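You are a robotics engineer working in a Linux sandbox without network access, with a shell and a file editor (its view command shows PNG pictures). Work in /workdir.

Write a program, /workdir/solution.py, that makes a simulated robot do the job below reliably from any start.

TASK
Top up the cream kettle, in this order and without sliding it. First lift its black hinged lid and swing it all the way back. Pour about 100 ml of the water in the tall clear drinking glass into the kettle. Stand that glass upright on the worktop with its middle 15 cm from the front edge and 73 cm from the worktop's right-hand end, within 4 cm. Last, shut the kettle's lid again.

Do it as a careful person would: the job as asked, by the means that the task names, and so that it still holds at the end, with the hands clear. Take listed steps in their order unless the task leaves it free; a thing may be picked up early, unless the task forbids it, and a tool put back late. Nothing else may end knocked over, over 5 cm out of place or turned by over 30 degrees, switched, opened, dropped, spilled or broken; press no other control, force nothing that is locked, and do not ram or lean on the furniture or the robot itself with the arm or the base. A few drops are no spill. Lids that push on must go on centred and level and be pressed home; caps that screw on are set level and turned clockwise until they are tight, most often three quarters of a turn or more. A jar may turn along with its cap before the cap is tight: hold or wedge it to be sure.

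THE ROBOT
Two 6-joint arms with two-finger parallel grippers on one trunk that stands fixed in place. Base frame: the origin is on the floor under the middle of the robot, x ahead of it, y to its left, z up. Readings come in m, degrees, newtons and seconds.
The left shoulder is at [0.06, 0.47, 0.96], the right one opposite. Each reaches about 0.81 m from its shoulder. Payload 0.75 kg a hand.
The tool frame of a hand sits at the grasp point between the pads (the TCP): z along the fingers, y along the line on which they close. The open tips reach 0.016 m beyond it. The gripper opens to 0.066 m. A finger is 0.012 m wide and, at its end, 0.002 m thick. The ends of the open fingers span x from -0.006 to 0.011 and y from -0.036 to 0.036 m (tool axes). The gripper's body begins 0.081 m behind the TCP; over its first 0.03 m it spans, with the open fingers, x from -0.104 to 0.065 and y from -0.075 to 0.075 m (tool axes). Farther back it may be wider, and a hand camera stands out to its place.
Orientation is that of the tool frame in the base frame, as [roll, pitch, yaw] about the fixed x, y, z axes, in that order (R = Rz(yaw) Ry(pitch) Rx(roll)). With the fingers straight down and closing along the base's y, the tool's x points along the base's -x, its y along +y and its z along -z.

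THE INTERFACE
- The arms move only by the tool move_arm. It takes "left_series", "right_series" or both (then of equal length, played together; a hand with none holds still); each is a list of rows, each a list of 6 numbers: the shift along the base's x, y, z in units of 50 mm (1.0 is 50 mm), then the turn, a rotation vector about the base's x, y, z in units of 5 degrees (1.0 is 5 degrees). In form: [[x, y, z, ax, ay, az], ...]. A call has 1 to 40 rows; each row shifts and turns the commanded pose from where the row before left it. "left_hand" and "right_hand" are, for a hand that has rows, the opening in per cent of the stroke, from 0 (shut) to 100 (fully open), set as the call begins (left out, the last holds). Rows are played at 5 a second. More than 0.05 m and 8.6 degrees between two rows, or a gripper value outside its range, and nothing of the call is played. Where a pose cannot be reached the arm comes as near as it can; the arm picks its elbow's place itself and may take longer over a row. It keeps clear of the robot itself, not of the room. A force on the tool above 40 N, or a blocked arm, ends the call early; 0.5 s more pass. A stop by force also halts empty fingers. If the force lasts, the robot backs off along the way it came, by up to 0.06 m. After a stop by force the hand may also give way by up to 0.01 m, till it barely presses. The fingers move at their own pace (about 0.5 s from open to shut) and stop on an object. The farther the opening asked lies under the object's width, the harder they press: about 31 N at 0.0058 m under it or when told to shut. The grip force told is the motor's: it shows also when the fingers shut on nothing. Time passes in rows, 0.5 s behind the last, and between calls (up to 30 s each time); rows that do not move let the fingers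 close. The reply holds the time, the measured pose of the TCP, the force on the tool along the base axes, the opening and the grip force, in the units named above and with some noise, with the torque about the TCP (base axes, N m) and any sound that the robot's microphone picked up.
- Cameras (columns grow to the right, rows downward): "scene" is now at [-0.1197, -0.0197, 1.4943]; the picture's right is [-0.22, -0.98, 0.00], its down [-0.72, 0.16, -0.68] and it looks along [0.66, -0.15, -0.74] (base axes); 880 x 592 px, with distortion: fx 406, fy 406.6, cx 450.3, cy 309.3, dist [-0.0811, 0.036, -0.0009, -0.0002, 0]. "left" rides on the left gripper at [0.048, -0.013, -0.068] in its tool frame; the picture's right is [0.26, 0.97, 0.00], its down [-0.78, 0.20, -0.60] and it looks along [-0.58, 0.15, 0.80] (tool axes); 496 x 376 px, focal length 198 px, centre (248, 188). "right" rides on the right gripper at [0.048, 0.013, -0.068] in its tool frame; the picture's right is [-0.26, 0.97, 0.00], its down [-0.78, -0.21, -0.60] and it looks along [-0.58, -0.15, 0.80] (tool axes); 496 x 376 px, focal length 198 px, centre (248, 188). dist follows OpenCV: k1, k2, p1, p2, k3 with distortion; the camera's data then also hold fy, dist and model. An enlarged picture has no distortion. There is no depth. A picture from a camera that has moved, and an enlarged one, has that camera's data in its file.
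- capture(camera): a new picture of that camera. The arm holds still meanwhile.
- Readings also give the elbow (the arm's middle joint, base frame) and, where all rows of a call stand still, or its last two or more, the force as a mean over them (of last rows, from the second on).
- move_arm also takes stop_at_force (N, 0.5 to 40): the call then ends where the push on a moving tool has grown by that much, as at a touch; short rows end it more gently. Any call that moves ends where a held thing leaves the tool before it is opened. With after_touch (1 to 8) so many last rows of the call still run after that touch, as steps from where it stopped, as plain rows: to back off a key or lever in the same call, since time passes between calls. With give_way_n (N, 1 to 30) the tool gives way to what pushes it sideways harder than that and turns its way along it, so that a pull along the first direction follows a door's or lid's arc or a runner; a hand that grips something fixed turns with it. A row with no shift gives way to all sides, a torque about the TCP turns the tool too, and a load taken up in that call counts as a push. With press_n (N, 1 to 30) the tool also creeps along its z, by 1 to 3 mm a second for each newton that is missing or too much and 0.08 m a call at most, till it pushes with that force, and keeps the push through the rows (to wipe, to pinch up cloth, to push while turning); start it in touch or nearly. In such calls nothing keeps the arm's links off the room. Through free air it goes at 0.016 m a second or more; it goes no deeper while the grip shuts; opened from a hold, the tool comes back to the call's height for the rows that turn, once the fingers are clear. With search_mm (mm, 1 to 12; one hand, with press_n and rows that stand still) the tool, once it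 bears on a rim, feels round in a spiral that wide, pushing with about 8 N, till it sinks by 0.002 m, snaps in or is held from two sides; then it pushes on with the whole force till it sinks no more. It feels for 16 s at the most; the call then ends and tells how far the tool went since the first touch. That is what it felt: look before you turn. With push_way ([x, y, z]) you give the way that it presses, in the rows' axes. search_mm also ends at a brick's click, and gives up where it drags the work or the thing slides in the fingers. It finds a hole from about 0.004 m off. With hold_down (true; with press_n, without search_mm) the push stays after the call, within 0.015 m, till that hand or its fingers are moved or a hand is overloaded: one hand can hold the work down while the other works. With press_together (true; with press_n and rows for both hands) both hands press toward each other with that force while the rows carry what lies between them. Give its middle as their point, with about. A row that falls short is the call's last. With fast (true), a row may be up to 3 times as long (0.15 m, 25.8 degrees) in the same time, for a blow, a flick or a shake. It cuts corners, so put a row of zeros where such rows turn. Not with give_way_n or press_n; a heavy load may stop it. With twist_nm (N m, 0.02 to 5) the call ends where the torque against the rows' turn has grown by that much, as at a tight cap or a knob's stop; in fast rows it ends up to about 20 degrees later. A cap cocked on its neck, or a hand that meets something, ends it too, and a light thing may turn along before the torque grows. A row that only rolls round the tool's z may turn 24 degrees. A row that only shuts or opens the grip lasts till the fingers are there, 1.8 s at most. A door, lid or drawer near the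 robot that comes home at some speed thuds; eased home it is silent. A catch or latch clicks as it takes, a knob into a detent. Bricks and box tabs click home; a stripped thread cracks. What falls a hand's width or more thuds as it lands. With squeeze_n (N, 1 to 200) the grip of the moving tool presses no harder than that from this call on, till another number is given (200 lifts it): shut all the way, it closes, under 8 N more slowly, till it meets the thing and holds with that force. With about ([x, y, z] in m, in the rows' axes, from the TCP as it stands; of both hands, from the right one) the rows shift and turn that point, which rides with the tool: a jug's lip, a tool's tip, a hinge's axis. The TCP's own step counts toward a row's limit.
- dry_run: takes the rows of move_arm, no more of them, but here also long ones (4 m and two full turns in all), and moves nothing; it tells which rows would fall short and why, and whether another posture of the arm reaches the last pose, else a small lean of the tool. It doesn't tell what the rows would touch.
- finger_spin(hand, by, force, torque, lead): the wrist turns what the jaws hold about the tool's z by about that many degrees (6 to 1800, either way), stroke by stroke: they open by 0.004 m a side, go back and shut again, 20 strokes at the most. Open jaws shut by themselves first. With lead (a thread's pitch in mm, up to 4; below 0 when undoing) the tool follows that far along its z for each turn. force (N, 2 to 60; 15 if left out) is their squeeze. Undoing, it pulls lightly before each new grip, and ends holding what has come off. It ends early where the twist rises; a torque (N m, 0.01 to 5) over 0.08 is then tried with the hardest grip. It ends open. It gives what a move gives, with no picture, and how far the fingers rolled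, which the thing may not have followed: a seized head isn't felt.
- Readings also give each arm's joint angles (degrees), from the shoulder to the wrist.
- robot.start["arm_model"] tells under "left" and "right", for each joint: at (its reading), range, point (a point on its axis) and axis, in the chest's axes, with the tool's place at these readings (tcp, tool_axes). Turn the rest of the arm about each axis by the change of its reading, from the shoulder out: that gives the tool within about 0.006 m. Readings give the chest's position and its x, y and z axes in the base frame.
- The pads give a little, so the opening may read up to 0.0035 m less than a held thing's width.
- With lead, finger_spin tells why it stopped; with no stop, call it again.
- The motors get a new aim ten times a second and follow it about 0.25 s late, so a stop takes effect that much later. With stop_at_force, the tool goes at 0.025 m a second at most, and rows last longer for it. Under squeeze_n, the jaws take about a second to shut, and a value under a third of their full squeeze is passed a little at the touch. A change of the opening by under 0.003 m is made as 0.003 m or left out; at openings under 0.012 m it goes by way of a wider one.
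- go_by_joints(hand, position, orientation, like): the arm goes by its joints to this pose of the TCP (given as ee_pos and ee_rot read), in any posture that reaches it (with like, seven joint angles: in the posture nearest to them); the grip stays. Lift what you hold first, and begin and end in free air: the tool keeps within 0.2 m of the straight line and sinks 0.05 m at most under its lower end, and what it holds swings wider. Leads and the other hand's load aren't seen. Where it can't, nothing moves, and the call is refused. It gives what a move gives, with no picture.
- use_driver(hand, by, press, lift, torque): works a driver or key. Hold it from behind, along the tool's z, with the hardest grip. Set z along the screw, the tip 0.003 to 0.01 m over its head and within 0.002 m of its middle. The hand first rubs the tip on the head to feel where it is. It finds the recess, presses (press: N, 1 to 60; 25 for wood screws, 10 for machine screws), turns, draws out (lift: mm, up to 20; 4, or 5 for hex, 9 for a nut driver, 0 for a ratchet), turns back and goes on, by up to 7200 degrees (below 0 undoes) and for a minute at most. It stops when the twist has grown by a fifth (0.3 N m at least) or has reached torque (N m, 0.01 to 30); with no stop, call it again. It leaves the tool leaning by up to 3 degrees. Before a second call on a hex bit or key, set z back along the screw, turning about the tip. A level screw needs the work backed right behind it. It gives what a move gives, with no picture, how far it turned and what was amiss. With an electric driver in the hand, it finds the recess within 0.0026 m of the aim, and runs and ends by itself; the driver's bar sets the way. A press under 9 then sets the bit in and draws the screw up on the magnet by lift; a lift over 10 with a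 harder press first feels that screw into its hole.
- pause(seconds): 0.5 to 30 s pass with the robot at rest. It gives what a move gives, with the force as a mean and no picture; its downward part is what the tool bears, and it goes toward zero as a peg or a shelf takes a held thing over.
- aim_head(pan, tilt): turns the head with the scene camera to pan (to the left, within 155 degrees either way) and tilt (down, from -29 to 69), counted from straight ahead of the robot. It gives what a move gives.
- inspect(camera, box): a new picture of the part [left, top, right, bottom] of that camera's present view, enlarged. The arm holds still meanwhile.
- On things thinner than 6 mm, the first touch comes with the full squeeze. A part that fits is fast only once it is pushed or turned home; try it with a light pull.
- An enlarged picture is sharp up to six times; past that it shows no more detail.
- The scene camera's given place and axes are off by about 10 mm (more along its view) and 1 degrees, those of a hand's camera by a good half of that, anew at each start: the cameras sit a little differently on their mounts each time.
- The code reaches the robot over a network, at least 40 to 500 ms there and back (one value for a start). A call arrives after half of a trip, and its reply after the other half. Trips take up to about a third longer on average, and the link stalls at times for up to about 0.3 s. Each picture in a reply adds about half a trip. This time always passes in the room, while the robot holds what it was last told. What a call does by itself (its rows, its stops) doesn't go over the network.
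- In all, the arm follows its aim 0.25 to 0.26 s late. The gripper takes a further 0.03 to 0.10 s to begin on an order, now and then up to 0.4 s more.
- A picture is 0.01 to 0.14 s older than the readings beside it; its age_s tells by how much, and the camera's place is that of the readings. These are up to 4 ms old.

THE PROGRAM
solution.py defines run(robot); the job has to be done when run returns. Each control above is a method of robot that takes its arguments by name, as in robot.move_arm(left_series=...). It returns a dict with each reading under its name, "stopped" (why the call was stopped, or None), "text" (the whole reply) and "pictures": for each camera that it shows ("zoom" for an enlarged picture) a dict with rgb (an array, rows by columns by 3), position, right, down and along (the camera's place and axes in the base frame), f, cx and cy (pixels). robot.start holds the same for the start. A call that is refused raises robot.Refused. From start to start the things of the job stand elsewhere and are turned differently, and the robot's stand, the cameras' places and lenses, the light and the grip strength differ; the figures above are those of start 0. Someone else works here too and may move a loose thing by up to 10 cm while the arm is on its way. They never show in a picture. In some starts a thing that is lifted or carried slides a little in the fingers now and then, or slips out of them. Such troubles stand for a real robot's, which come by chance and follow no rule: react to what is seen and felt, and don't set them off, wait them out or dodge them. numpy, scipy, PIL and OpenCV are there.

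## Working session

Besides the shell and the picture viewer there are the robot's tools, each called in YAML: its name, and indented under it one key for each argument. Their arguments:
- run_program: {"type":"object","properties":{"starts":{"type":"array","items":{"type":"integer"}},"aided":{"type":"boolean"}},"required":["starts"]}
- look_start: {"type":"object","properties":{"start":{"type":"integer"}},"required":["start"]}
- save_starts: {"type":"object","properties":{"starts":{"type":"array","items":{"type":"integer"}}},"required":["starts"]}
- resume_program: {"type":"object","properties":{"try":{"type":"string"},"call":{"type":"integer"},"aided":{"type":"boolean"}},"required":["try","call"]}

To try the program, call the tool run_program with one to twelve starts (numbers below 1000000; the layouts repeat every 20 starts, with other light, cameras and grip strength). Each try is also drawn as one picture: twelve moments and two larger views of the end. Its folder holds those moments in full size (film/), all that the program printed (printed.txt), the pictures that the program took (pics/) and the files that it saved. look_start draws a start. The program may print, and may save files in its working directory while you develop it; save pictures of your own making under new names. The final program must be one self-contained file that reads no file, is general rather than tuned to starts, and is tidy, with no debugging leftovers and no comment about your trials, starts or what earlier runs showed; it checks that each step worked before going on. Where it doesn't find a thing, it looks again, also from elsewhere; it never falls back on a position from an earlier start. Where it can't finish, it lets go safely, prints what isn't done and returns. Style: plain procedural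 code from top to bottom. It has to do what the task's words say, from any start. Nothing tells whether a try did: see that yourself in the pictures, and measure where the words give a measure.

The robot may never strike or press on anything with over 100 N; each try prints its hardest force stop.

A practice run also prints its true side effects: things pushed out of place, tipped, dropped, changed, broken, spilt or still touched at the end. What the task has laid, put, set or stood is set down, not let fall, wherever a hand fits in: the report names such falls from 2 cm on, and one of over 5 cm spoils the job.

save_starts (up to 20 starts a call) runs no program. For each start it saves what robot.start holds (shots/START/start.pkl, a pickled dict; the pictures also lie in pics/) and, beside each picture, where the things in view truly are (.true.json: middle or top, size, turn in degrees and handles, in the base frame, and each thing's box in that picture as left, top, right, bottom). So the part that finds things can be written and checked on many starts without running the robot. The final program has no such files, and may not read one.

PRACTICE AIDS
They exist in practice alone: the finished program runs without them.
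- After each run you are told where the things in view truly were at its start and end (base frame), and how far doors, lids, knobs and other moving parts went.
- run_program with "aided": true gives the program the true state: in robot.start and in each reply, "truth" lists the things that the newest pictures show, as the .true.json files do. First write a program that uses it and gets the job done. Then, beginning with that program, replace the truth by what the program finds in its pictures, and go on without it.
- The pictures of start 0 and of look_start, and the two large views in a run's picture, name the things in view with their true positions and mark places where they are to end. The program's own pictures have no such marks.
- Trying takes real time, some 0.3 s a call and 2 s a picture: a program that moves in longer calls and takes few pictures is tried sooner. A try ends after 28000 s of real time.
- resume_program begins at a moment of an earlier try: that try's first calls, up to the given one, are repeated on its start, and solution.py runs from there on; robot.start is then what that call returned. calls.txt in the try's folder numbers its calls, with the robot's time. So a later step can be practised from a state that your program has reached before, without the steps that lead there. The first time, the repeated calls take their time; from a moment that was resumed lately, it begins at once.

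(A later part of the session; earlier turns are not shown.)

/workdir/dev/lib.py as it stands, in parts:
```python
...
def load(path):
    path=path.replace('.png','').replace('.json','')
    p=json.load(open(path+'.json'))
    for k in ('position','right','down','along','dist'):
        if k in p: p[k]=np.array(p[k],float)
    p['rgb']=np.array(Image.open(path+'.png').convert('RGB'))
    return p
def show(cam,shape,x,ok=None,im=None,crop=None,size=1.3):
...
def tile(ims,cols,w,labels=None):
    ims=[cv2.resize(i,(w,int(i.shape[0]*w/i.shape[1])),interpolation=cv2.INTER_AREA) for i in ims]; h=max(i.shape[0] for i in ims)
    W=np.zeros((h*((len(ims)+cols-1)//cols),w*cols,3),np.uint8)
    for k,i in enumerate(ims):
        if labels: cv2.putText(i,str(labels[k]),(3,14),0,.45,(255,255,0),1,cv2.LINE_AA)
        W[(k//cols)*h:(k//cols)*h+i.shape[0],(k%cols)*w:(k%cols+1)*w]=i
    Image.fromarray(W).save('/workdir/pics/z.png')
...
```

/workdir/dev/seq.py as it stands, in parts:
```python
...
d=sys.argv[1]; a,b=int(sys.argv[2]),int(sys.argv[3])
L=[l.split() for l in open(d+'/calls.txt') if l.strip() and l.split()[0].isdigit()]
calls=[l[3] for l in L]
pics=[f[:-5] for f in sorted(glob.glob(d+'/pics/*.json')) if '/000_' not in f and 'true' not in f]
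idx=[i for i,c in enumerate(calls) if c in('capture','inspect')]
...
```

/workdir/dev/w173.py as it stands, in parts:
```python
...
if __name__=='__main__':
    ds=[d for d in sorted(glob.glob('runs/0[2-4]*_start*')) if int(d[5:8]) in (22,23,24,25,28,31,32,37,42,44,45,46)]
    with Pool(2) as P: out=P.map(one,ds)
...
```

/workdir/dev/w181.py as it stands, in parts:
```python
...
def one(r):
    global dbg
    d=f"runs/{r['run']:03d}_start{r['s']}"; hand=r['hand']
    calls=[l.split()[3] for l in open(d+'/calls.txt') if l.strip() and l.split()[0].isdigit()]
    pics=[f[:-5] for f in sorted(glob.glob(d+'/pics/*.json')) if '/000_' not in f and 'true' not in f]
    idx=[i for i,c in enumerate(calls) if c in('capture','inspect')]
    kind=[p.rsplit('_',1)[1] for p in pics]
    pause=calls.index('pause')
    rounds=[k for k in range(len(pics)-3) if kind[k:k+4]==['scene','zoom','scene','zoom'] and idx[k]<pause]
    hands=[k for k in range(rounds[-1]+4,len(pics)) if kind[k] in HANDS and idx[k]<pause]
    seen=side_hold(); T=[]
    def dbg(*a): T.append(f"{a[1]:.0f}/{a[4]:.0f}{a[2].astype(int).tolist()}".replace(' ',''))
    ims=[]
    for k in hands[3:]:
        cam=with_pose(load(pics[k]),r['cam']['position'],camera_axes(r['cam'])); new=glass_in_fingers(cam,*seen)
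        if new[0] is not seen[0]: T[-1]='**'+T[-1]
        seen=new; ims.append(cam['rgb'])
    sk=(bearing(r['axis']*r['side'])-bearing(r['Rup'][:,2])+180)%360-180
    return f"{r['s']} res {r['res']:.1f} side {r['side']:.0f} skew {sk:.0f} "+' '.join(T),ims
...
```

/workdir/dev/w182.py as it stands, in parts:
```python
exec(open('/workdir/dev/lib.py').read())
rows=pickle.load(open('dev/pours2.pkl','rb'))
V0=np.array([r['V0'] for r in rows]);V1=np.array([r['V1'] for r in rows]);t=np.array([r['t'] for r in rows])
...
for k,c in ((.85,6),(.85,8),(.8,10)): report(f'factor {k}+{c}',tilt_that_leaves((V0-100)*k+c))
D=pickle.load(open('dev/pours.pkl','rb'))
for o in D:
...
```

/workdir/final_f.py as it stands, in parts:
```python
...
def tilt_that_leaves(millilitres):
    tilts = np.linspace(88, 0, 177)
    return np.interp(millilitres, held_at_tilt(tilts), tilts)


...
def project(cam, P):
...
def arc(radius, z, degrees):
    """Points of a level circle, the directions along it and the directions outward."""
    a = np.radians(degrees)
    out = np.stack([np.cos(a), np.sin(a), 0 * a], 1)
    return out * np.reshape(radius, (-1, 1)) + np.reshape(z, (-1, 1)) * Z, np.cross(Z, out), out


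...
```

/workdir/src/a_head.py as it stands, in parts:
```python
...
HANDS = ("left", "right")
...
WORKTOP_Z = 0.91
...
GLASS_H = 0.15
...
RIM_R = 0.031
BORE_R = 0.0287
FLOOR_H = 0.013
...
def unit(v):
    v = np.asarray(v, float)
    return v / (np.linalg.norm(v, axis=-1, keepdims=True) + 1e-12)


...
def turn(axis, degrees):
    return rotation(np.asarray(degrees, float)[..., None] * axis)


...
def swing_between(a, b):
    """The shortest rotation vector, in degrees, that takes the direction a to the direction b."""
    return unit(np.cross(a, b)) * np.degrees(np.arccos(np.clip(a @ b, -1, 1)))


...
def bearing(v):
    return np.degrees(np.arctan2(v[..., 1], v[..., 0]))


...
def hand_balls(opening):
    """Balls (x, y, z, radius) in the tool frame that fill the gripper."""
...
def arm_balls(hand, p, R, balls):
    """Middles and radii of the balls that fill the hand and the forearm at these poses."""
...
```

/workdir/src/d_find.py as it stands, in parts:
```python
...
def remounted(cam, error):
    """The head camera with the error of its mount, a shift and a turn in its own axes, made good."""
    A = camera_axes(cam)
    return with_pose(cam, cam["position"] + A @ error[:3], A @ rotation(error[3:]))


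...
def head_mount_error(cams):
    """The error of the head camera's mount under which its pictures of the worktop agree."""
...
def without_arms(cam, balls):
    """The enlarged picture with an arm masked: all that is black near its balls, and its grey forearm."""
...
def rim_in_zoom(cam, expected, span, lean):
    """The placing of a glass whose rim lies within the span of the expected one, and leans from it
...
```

View /workdir/pics/z.png

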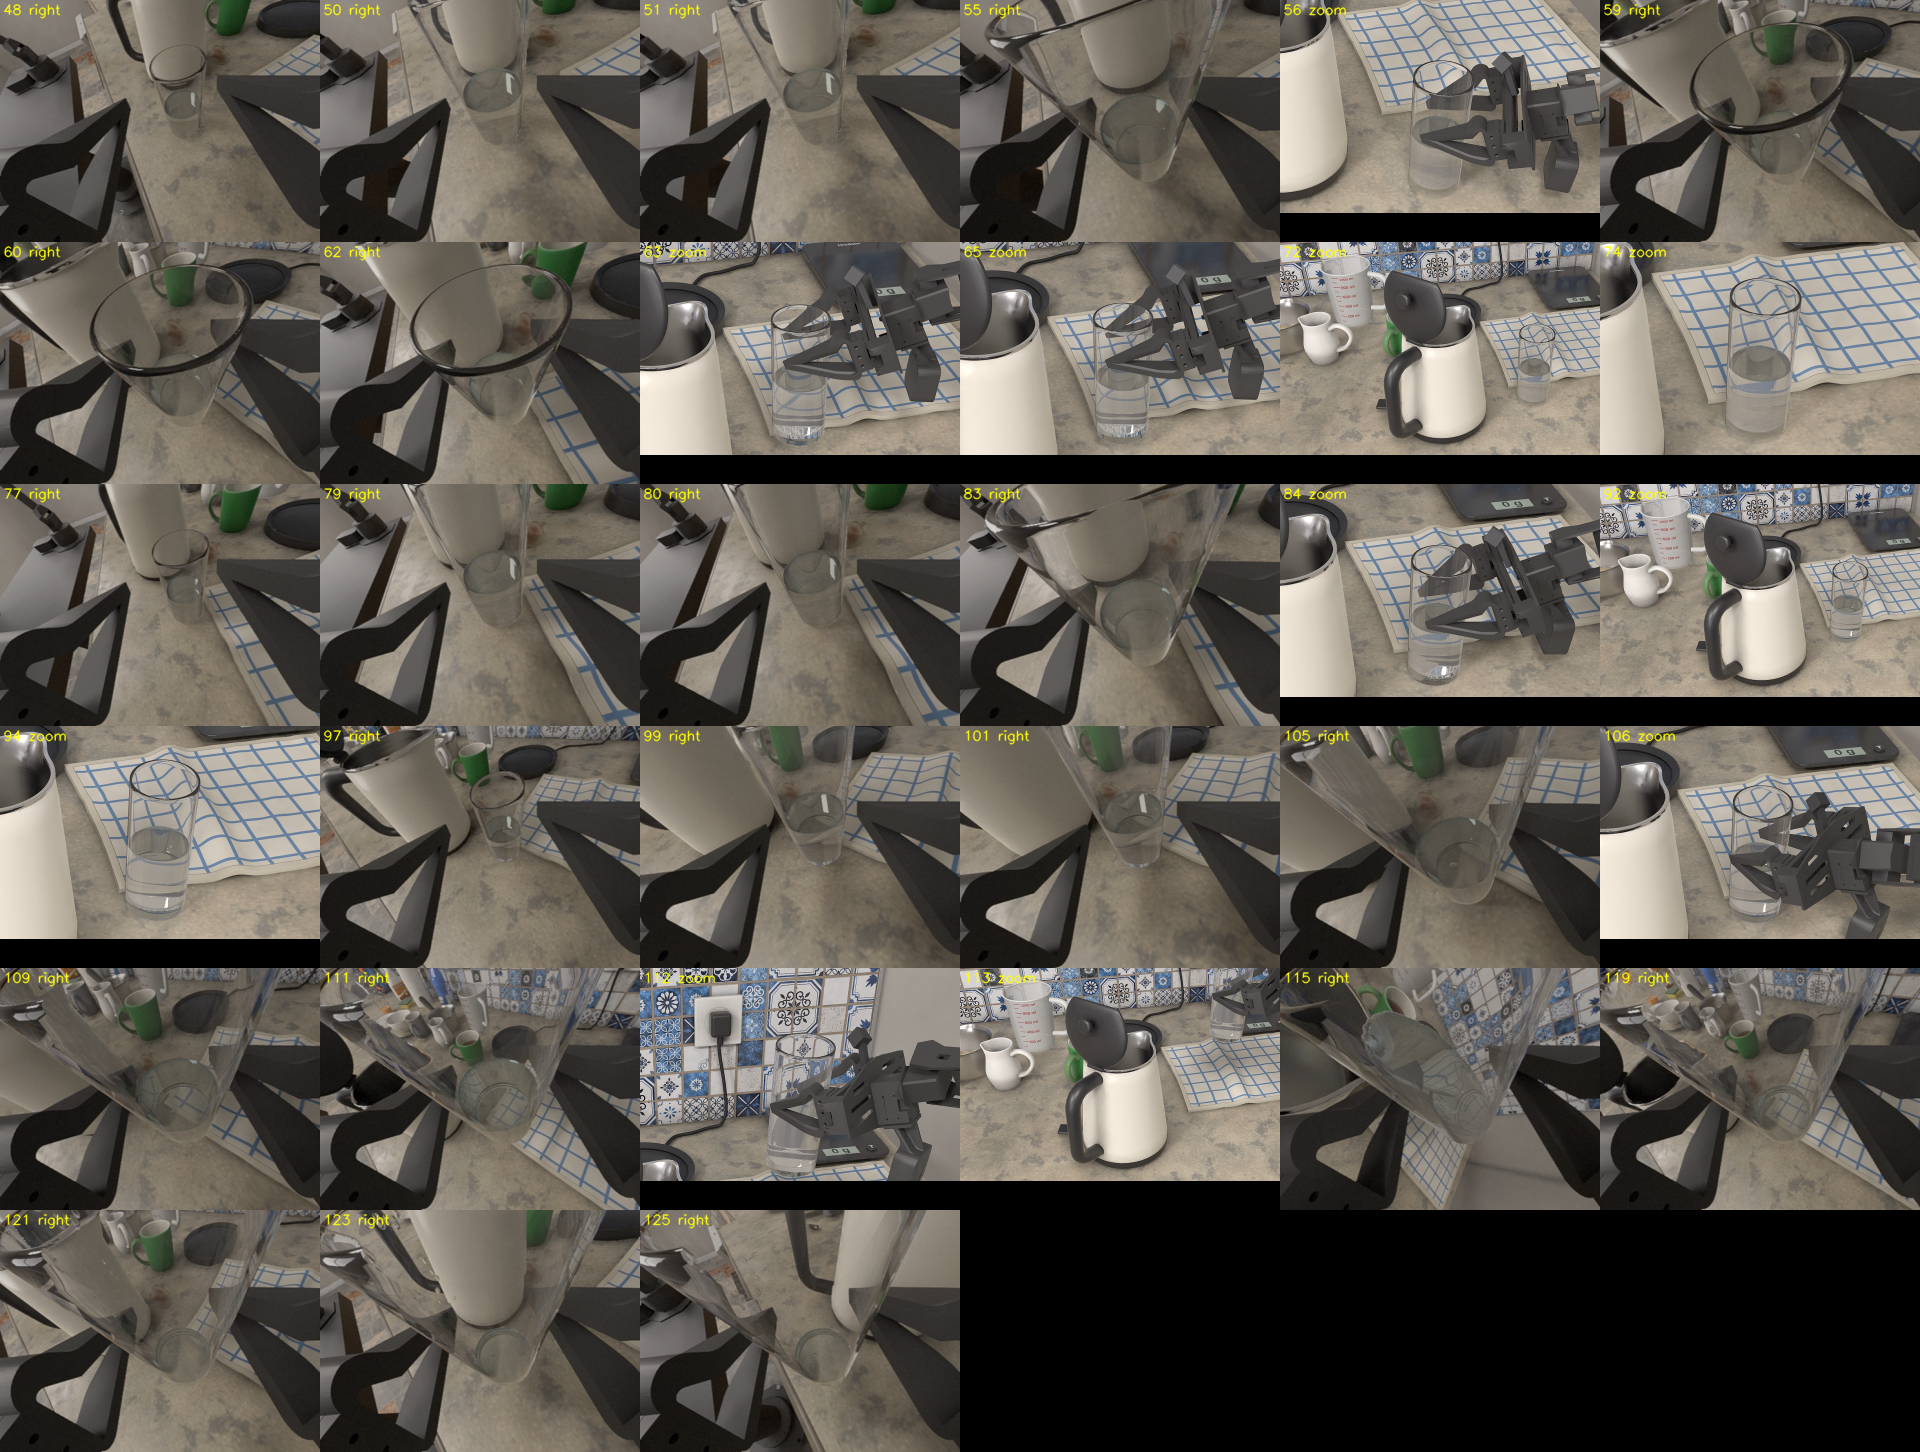

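```bash
cd /workdir && sed -i 's/in (22,23,24,25,28,31,32,37,42,44,45,46)/in (22,23,24,25,28,31,32,37,42,44,45,46,47)/' dev/w173.py && OMP_NUM_THREADS=1 python3 dev/w173.py && python3 dev/w176.py && OMP_NUM_THREADS=1 python3 dev/w180.py | grep -v rim | tail -13 && cat > dev/w183.py <<'E'
exec(open('/workdir/dev/lib.py').read())
rows=pickle.load(open('dev/brims.pkl','rb'))
def tip_height(V,tilt):
    across=np.linspace(-1,1,101)*BORE_R
    hs=np.linspace(0,.2,201)
    vol=1e6*(np.clip(hs[:,None]-(BORE_R-across)*np.tan(np.radians(tilt)),0,None)*2*np.sqrt(BORE_R**2-across**2)).sum(1)*BORE_R/50
    return np.interp(V,vol,hs)
def surface(V,tilt,az):
    a=np.radians(np.arange(0,360,5))
    z=FLOOR_H+tip_height(V,tilt)-BORE_R*(1-np.cos(a))*np.tan(np.radians(tilt))
    P=np.c_[BORE_R*np.cos(a),BORE_R*np.sin(a),z]@turn(Z,az).T
    return P,z>FLOOR_H
if __name__=='__main__':
  ims=[];lab=[]
  for r in rows[int(sys.argv[1]):int(sys.argv[2])]:
    foot,axes=r['seen']; cam=r['cam']
    down=-axes.T@r['Rbrim'].T@Z
    tilt=min(tilt_that_leaves(r['V0']),r['t'])-6
    P,ok=surface(r['V0'],tilt,bearing(down))
    im=np.clip(255*(cam['rgb']/255)**.7,0,255).astype(np.uint8)
    for u in project(cam,foot+P[ok]@axes.T)[::2]: cv2.circle(im,tuple(np.round(u*16).astype(int)),16,(255,0,0),-1,cv2.LINE_AA,4)
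    for z in (0,GLASS_H):
        for u in project(cam,foot+arc(RIM_R,z,np.arange(0,360,10))[0]@axes.T):
            if np.abs(u).max()<3000: cv2.circle(im,tuple(np.round(u*16).astype(int)),16,(255,255,0),-1,cv2.LINE_AA,4)
    ims.append(im);lab.append(f"{r['s']} res {r['res']:.1f} t {tilt:.0f}")
  tile(ims,4,496,lab)
E
python3 dev/w183.py 26 42
```

```text
[]
121
353 [0. 0. 0.] 197.8 [ 0.0513 -0.0133 -0.0724]
354 [0. 0. 0.] 197.8 [ 0.0505  0.0135 -0.0743]
355 [0. 0. 0.] 197.8 [ 0.0499  0.01   -0.0727]
356 [0. 0. 0.] 197.8 [ 0.0465 -0.0109 -0.0628]
357 [0. 0. 0.] 197.8 [ 0.045   0.0034 -0.0719]
358 [0. 0. 0.] 197.8 [ 0.0432  0.0126 -0.07  ]
359 [0. 0. 0.] 197.8 [ 0.0424 -0.0109 -0.0723]
360 [0. 0. 0.] 197.8 [ 0.0558  0.0196 -0.0803]
361 [0. 0. 0.] 197.8 [ 0.0491 -0.011  -0.0755]
362 [0. 0. 0.] 197.8 [ 0.0481  0.0156 -0.0642]
363 [0. 0. 0.] 197.8 [ 0.0446  0.0091 -0.0617]
364 [0. 0. 0.] 197.8 [ 0.0475  0.0175 -0.0761]
365 [0. 0. 0.] 197.8 [ 0.051  -0.0108 -0.0742]
```

View /workdir/pics/z.png

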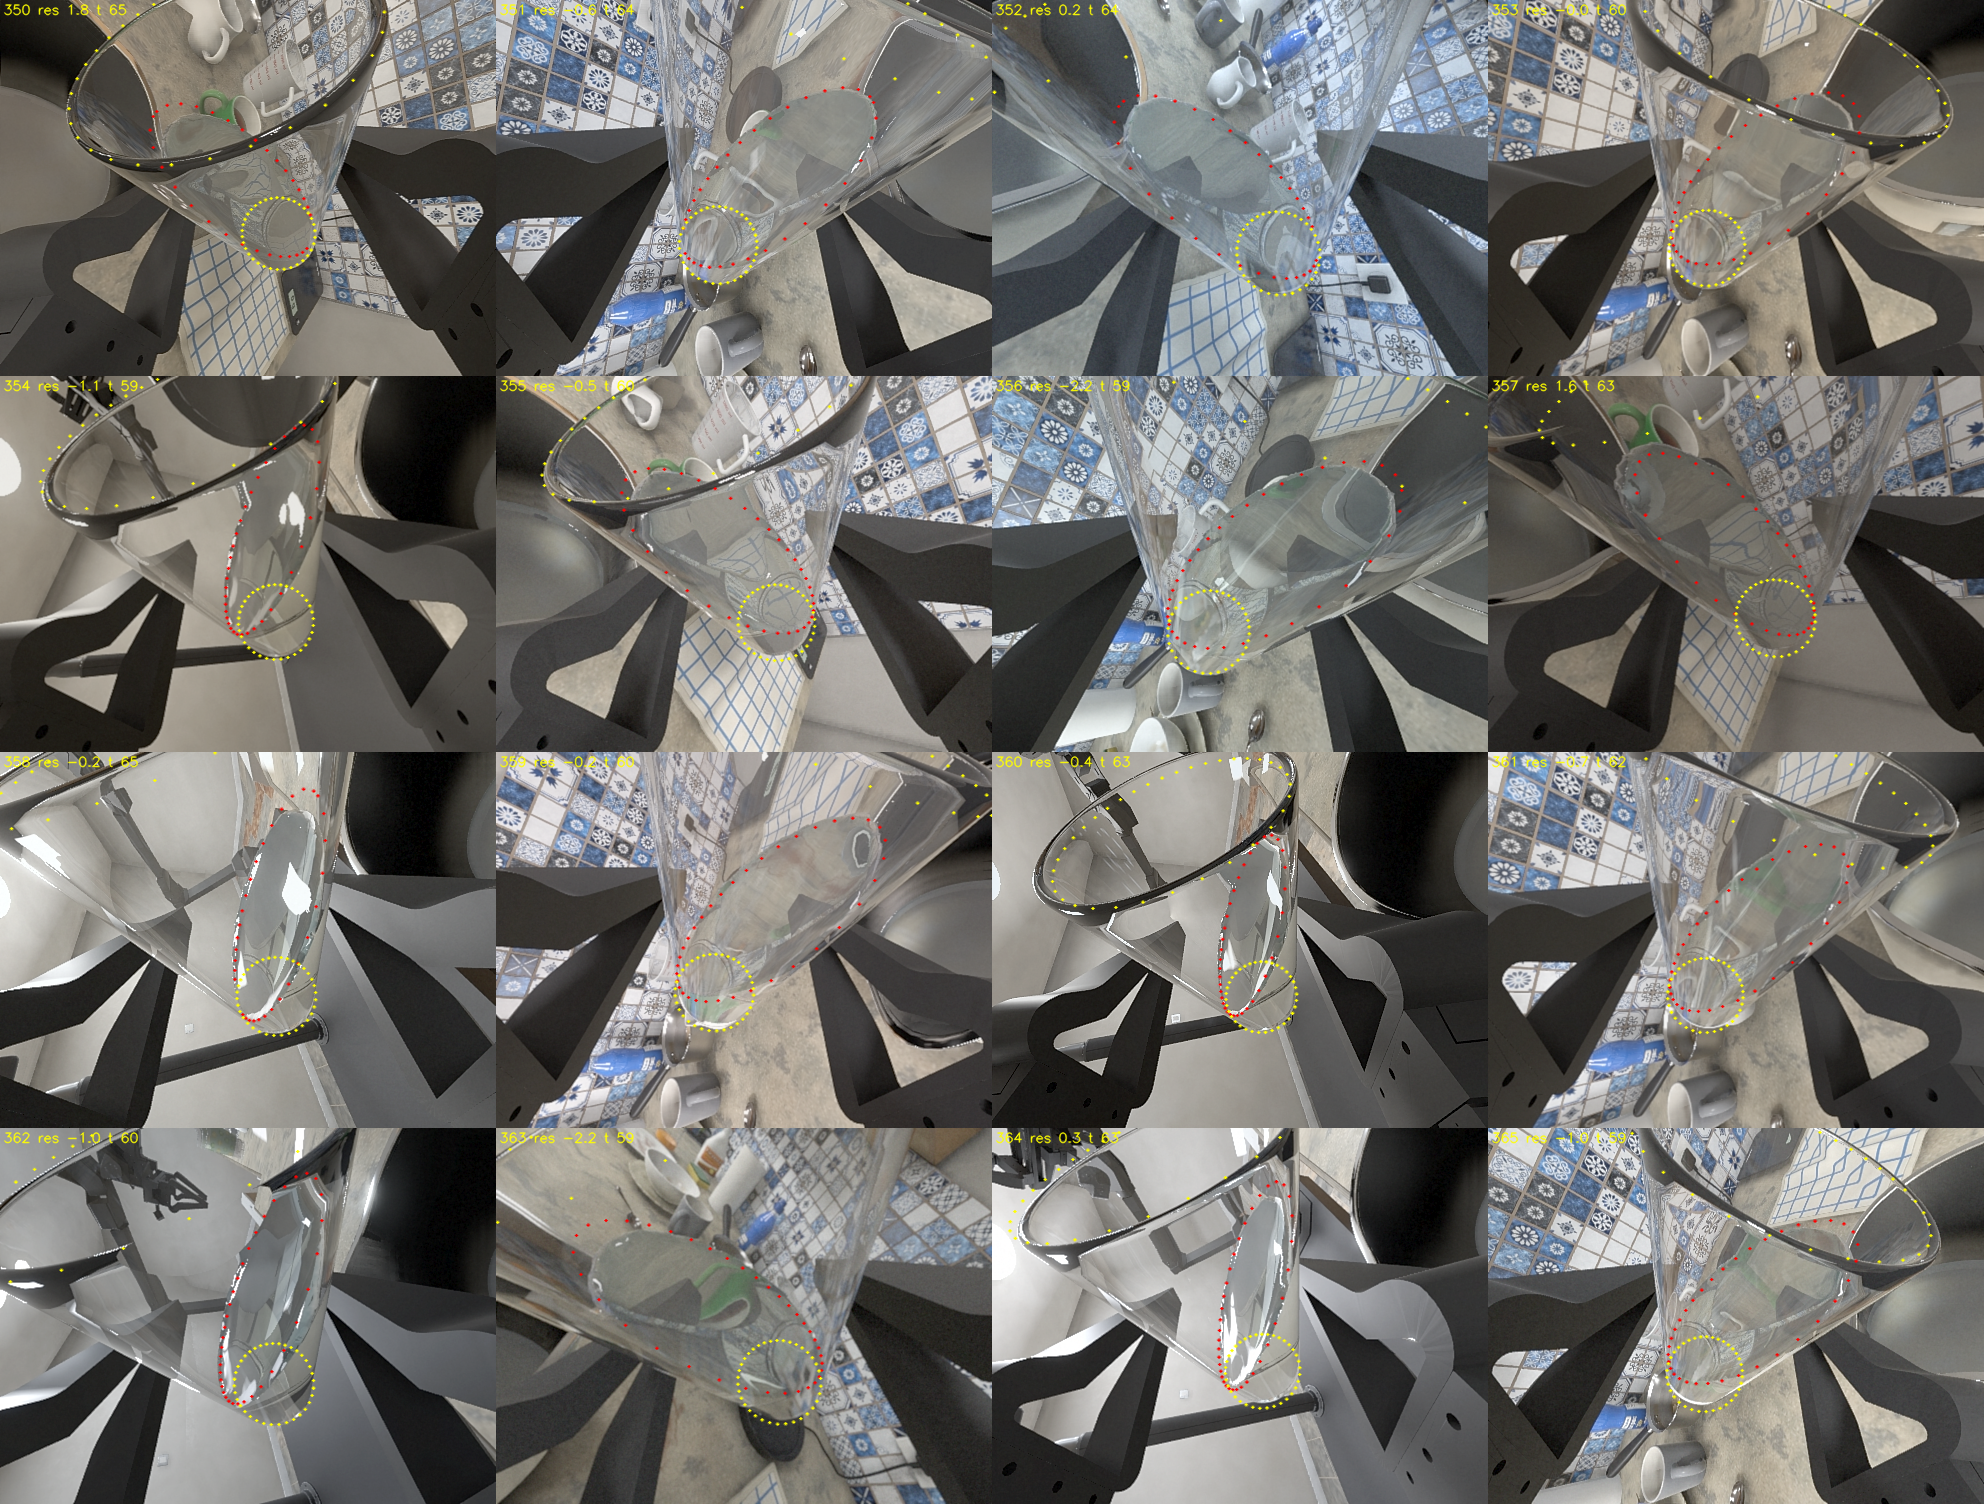

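```bash
cd /workdir && sed -n 96,113p src/d_find.py; cat > dev/w184.py <<'E'
exec(open('/workdir/dev/lib.py').read())
from multiprocessing import Pool
D={o['d']:o for o in pickle.load(open('dev/pours.pkl','rb'))}
rows=pickle.load(open('dev/pours2.pkl','rb'))
def one(r):
    d=f"runs/{r['run']:03d}_start{r['s']}"; hand=r['hand']; o=D[d]
    calls=[l.split()[3] for l in open(d+'/calls.txt') if l.strip() and l.split()[0].isdigit()]
    pics=[f[:-5] for f in sorted(glob.glob(d+'/pics/*.json')) if '/000_' not in f and 'true' not in f]
    idx=[i for i,c in enumerate(calls) if c in('capture','inspect')]
    kind=[p.rsplit('_',1)[1] for p in pics]
    pause=calls.index('pause')
    err=head_mount_error([load(p) for p in pics[:3]])
    rounds=[k for k in range(len(pics)-3) if kind[k:k+4]==['scene','zoom','scene','zoom'] and idx[k]<pause]
    hands=[k for k in range(rounds[-1]+4,len(pics)) if kind[k] in HANDS and idx[k]<pause]
    j=-2 if r['run']>=44 else -1
    k=hands[j]; p1,R1=o['poses'][j]
    kz=[i for i in range(k,len(pics)) if kind[i]=='zoom'][0]
    x0=o['L0'][-1][0]; foot0=np.r_[x0[:2],WORKTOP_Z]
    foot=p1+R1@r['R0'].T@(foot0-r['p0']); up=R1@r['up']
    expected=np.r_[foot+up*GLASS_H,0,swing_between(Z,up)[:2],0]
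    zoom=without_arms(remounted(load(pics[kz]),err),list(zip(*arm_balls(hand,p1,R1,hand_balls(.061)))))
    x,shown=rim_in_zoom(zoom,expected,.025,2)
    zoom.pop('shades'); zoom['rgb']=np.uint8(zoom['rgb'])
    return dict(r,zoom=zoom,expected=expected,x=x,shown=shown,depth=x0[6])
if __name__=='__main__':
    with Pool(2) as P: out=P.map(one,rows)
    pickle.dump(out,open('dev/leans.pkl','wb'))
    ims=[];lab=[]
    for o in out[-24:]:
        z=o['zoom']; ims.append(show(z,glass_shape,np.r_[o['x'][:6],o['depth']],crop=2.0)); lab.append(f"{o['s']} res {o['res']:.1f} {o['shown']:.2f}")
    tile(ims,6,330,lab)
    for name,sel in (('shown',[o for o in out if o['shown']>.55]),('not',[o for o in out if o['shown']<=.55])):
        a=np.array([o['res'] for o in sel]); print(name,len(a),a.mean(),a.std())
E
time OMP_NUM_THREADS=1 python3 dev/w184.py
```

```text
    return grid(sideways, sideways, distances) @ [across, np.cross(ahead, across), ahead]


def without_arms(cam, balls):
    """The enlarged picture with an arm masked: all that is black near its balls, and its grey forearm."""
    light = cv2.GaussianBlur(cam["rgb"].mean(2).astype(np.float32), (0, 0), 2)
    near, forearm = np.zeros((2, *light.shape), np.uint8)
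    for middle, radius in balls:
        if (middle - cam["position"]) @ cam["along"] > 0.1:
            centre, scale = [int(v) for v in project(cam, middle)], pixels_per_metre(cam, middle[None])
            cv2.circle(near, centre, int((radius + 0.02) * scale), 1, -1)
            if radius >= FOREARM_R:
                cv2.circle(forearm, centre, int(radius * scale), 1, -1)
    dark = near * (light < 0.5 * np.percentile(light, 70))
    dark = cv2.dilate(cv2.erode(dark, np.ones((11, 11))), np.ones((23, 23)))
    return {**cam, "mask": dark + forearm > 0, "shades": {}}


shown 96 -0.6857524386416954 0.9410548382980715
not 22 -1.4391670986730112 1.2375385994332357
real	0m17.489s
user	0m28.359s
sys	0m1.711s
```

View /workdir/pics/z.png

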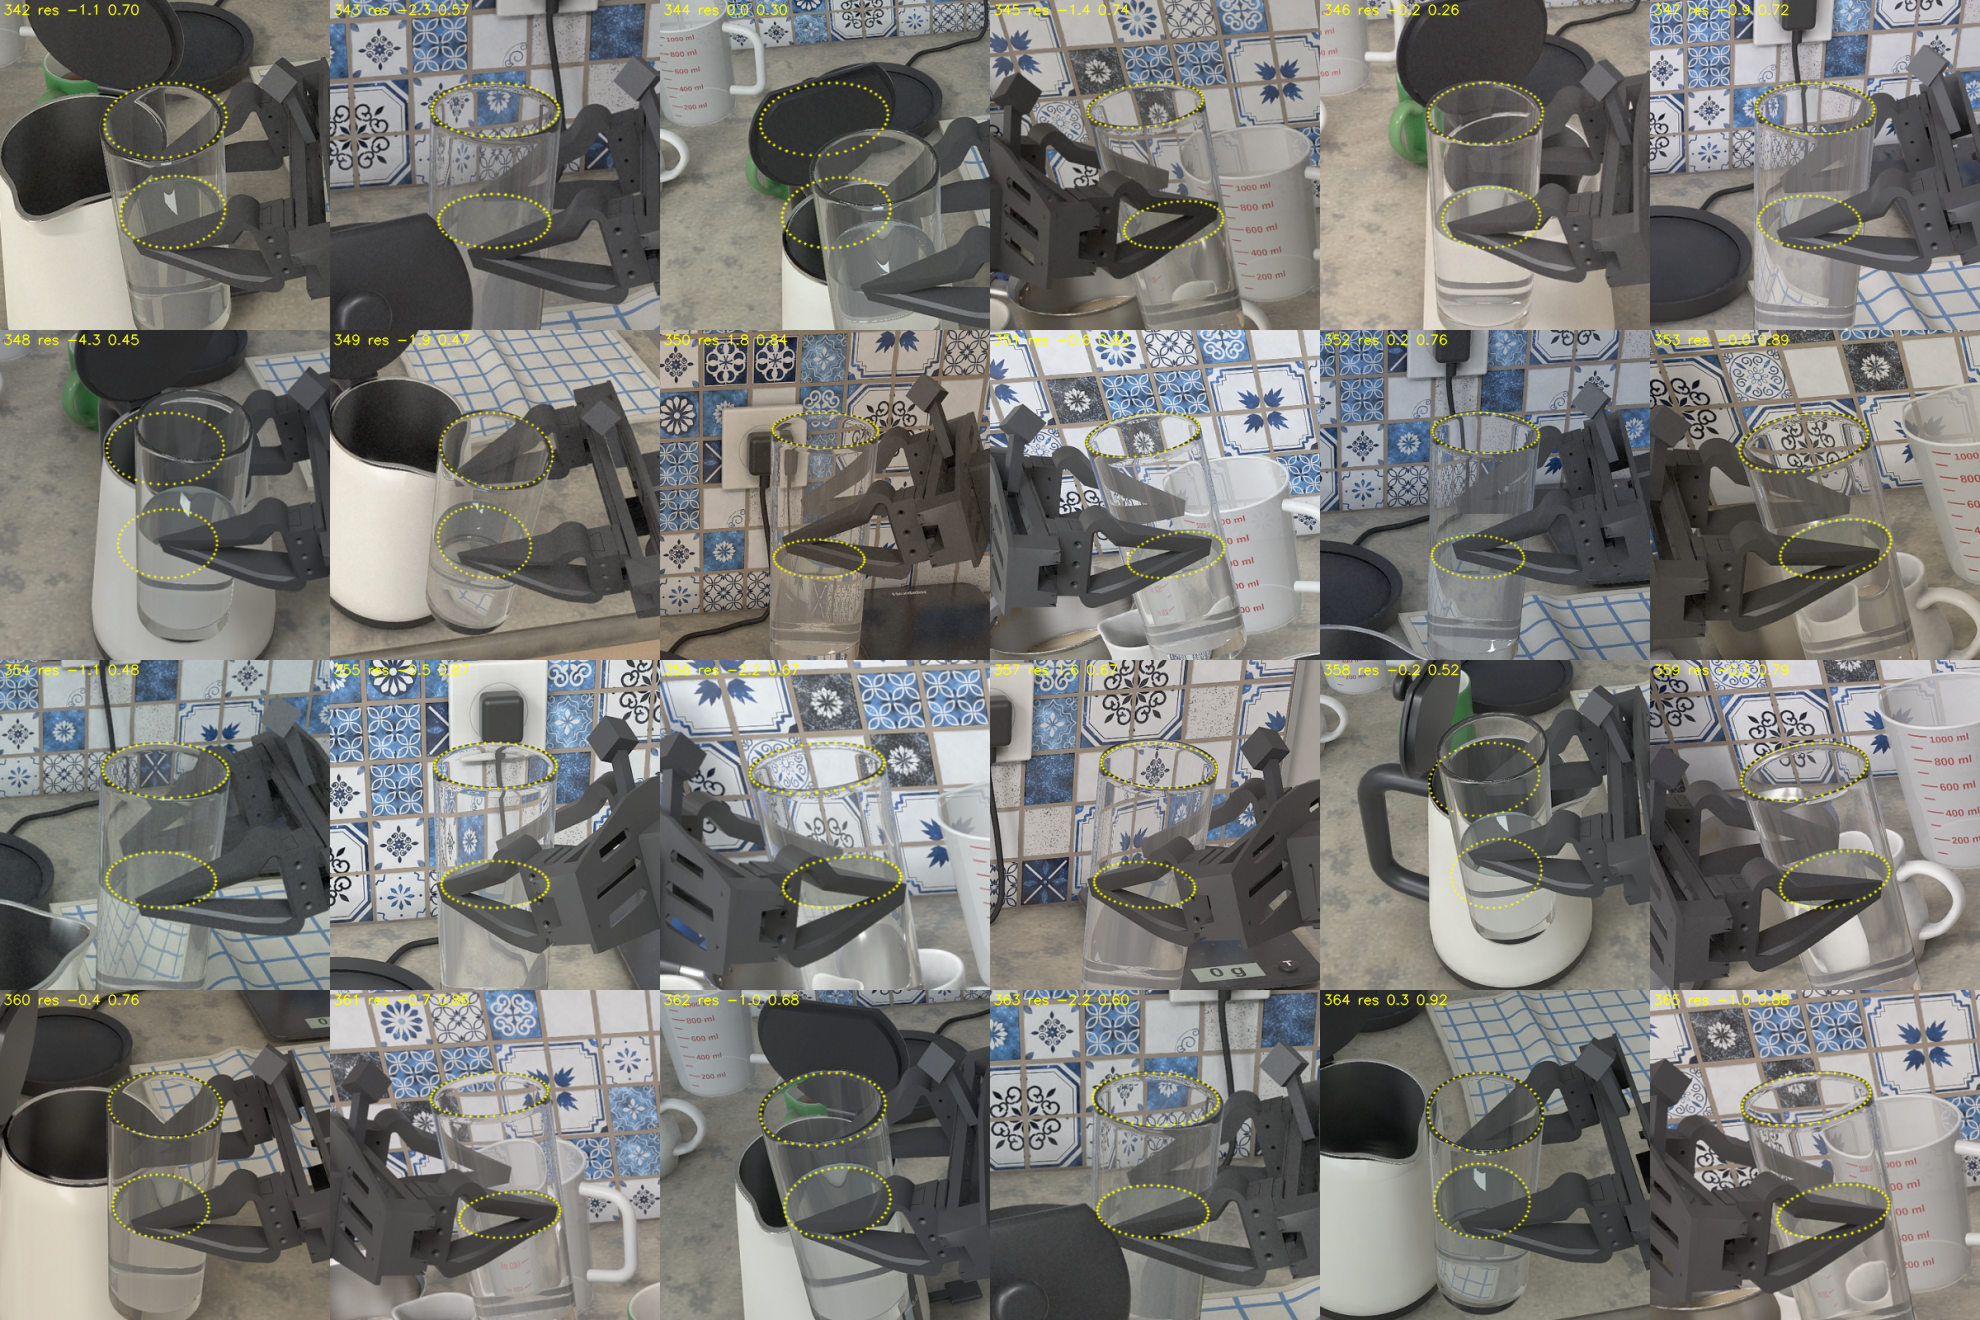

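```bash
cd /workdir && cat > dev/w185.py <<'E'
exec(open('/workdir/dev/lib.py').read())
out=pickle.load(open('dev/leans.pkl','rb'))
R=[]
for o in out:
    s=unit(o['expected'][:3]-o['zoom']['position']); d=(o['x']-o['expected'])[:3]; d=d-s*(d@s)
    R.append((np.linalg.norm(d)*1000,o))
R.sort(key=lambda r:-r[0])
print(np.round([r[0] for r in R],1))
ims=[];lab=[]
for d,o in R[:18]:
    z=o['zoom']; x2,s2=rim_in_zoom(z,o['expected'],.009,2); x3,s3=rim_in_zoom(z,o['expected'],.06,2)
    print(o['s'],o['run'],round(d,1),round(o['shown'],2),'narrow',round(s2,2),'wide',round(s3,2),'res',round(o['res'],1))
    im=show(z,rim_shape,o['x']); im=show(z,rim_shape,x2,ok=np.ones(48),im=im,crop=2.6)
    ims.append(im); lab.append(f"{o['s']} {d:.0f}mm {o['shown']:.2f} n{s2:.2f}")
tile(ims,6,330,lab)
E
python3 dev/w185.py
```

```text
[34.4 32.9 25.2 21.9 19.9 19.7 19.2 19.  14.3 13.4 13.3 12.9 12.9 12.9 12.3 12.1 11.7 11.6 11.3 11.2 10.7 10.7 10.5 10.2  9.8  9.4  9.2  9.   8.7  8.7  8.6  8.6  8.3  8.3  8.2  8.1  8.1  7.9  7.9
  7.9  7.8  7.8  7.7  7.6  7.6  7.5  7.2  7.2  7.2  7.1  7.   6.8  6.8  6.5  6.5  6.4  6.4  6.4  6.3  6.   5.8  5.7  5.6  5.3  5.2  5.1  5.1  4.9  4.9  4.9  4.8  4.5  4.5  4.5  4.4  4.2  4.2  4.1
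  4.   3.9  3.9  3.9  3.8  3.7  3.7  3.5  3.5  3.5  3.4  3.3  3.2  3.1  3.   3.   2.9  2.9  2.8  2.7  2.5  2.5  2.4  2.   2.   2.   1.9  1.9  1.7  1.7  1.3  1.2  1.2  0.9  0.9  0.8  0.6  0.5  0.3
  0.2]
138 31 34.4 0.33 narrow 0.42 wide 0.55 res -0.6
344 46 32.9 0.3 narrow 0.21 wide 0.31 res 0.0
333 45 25.2 0.49 narrow 0.56 wide 0.49 res 0.6
327 42 21.9 0.67 narrow 0.29 wide 0.67 res -2.0
88 44 19.9 0.35 narrow 0.41 wide 0.34 res -1.6
358 47 19.7 0.52 narrow 0.57 wide 0.59 res -0.2
323 42 19.2 0.33 narrow 0.47 wide 0.56 res -2.5
124 28 19.0 0.36 narrow 0.45 wide 0.36 res 0.0
126 28 14.3 0.41 narrow 0.18 wide 0.29 res -2.3
326 42 13.4 0.38 narrow 0.2 wide 0.3 res -0.7
90 22 13.3 0.86 narrow 0.86 wide 0.86 res -0.8
343 46 12.9 0.57 narrow 0.49 wide 0.57 res -2.3
106 24 12.9 0.5 narrow 0.22 wide 0.31 res -2.3
348 46 12.9 0.45 narrow 0.35 wide 0.39 res -4.3
329 42 12.3 0.31 narrow 0.32 wide 0.34 res -2.2
349 46 12.1 0.47 narrow 0.14 wide 0.47 res -1.9
149 37 11.7 0.74 narrow 0.7 wide 0.74 res -3.1
109 44 11.6 0.16 narrow 0.15 wide 0.31 res -1.0
```

View /workdir/pics/z.png

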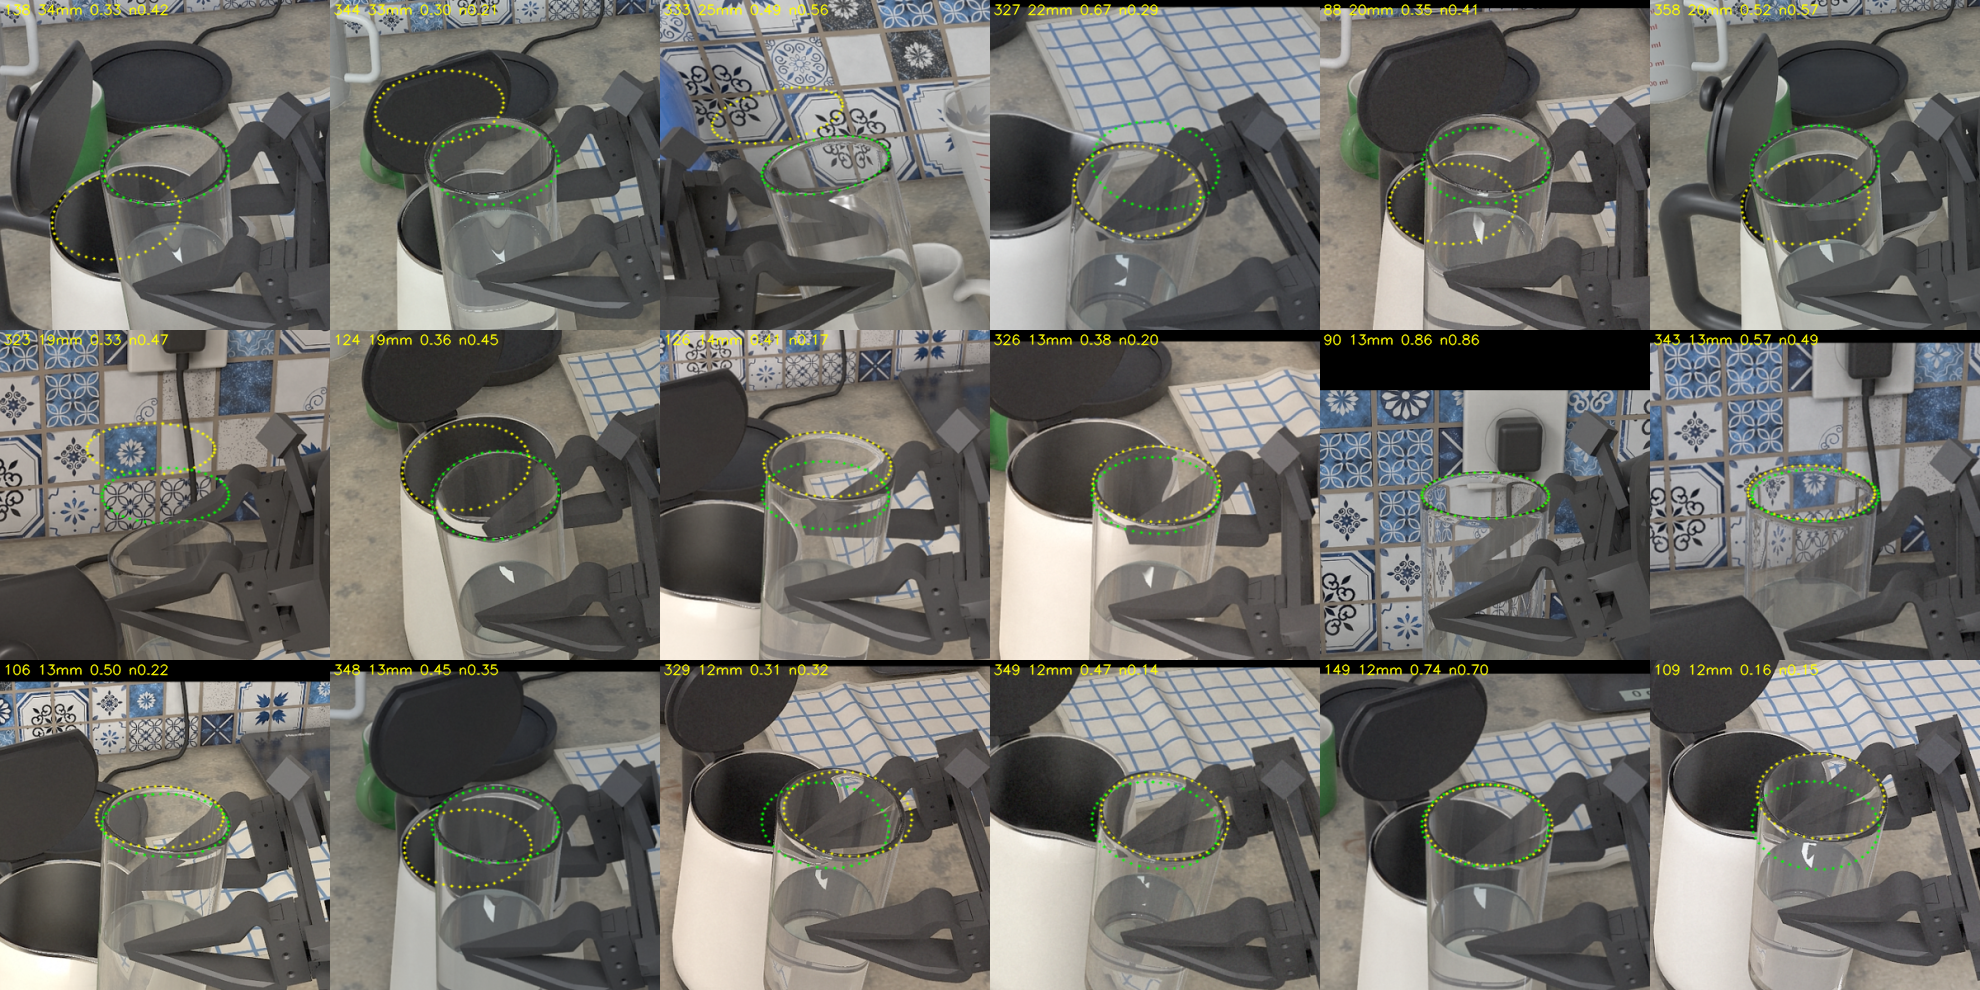

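```bash
cd /workdir; cmp solution.py final_f.py
```

```text
(no output)
```

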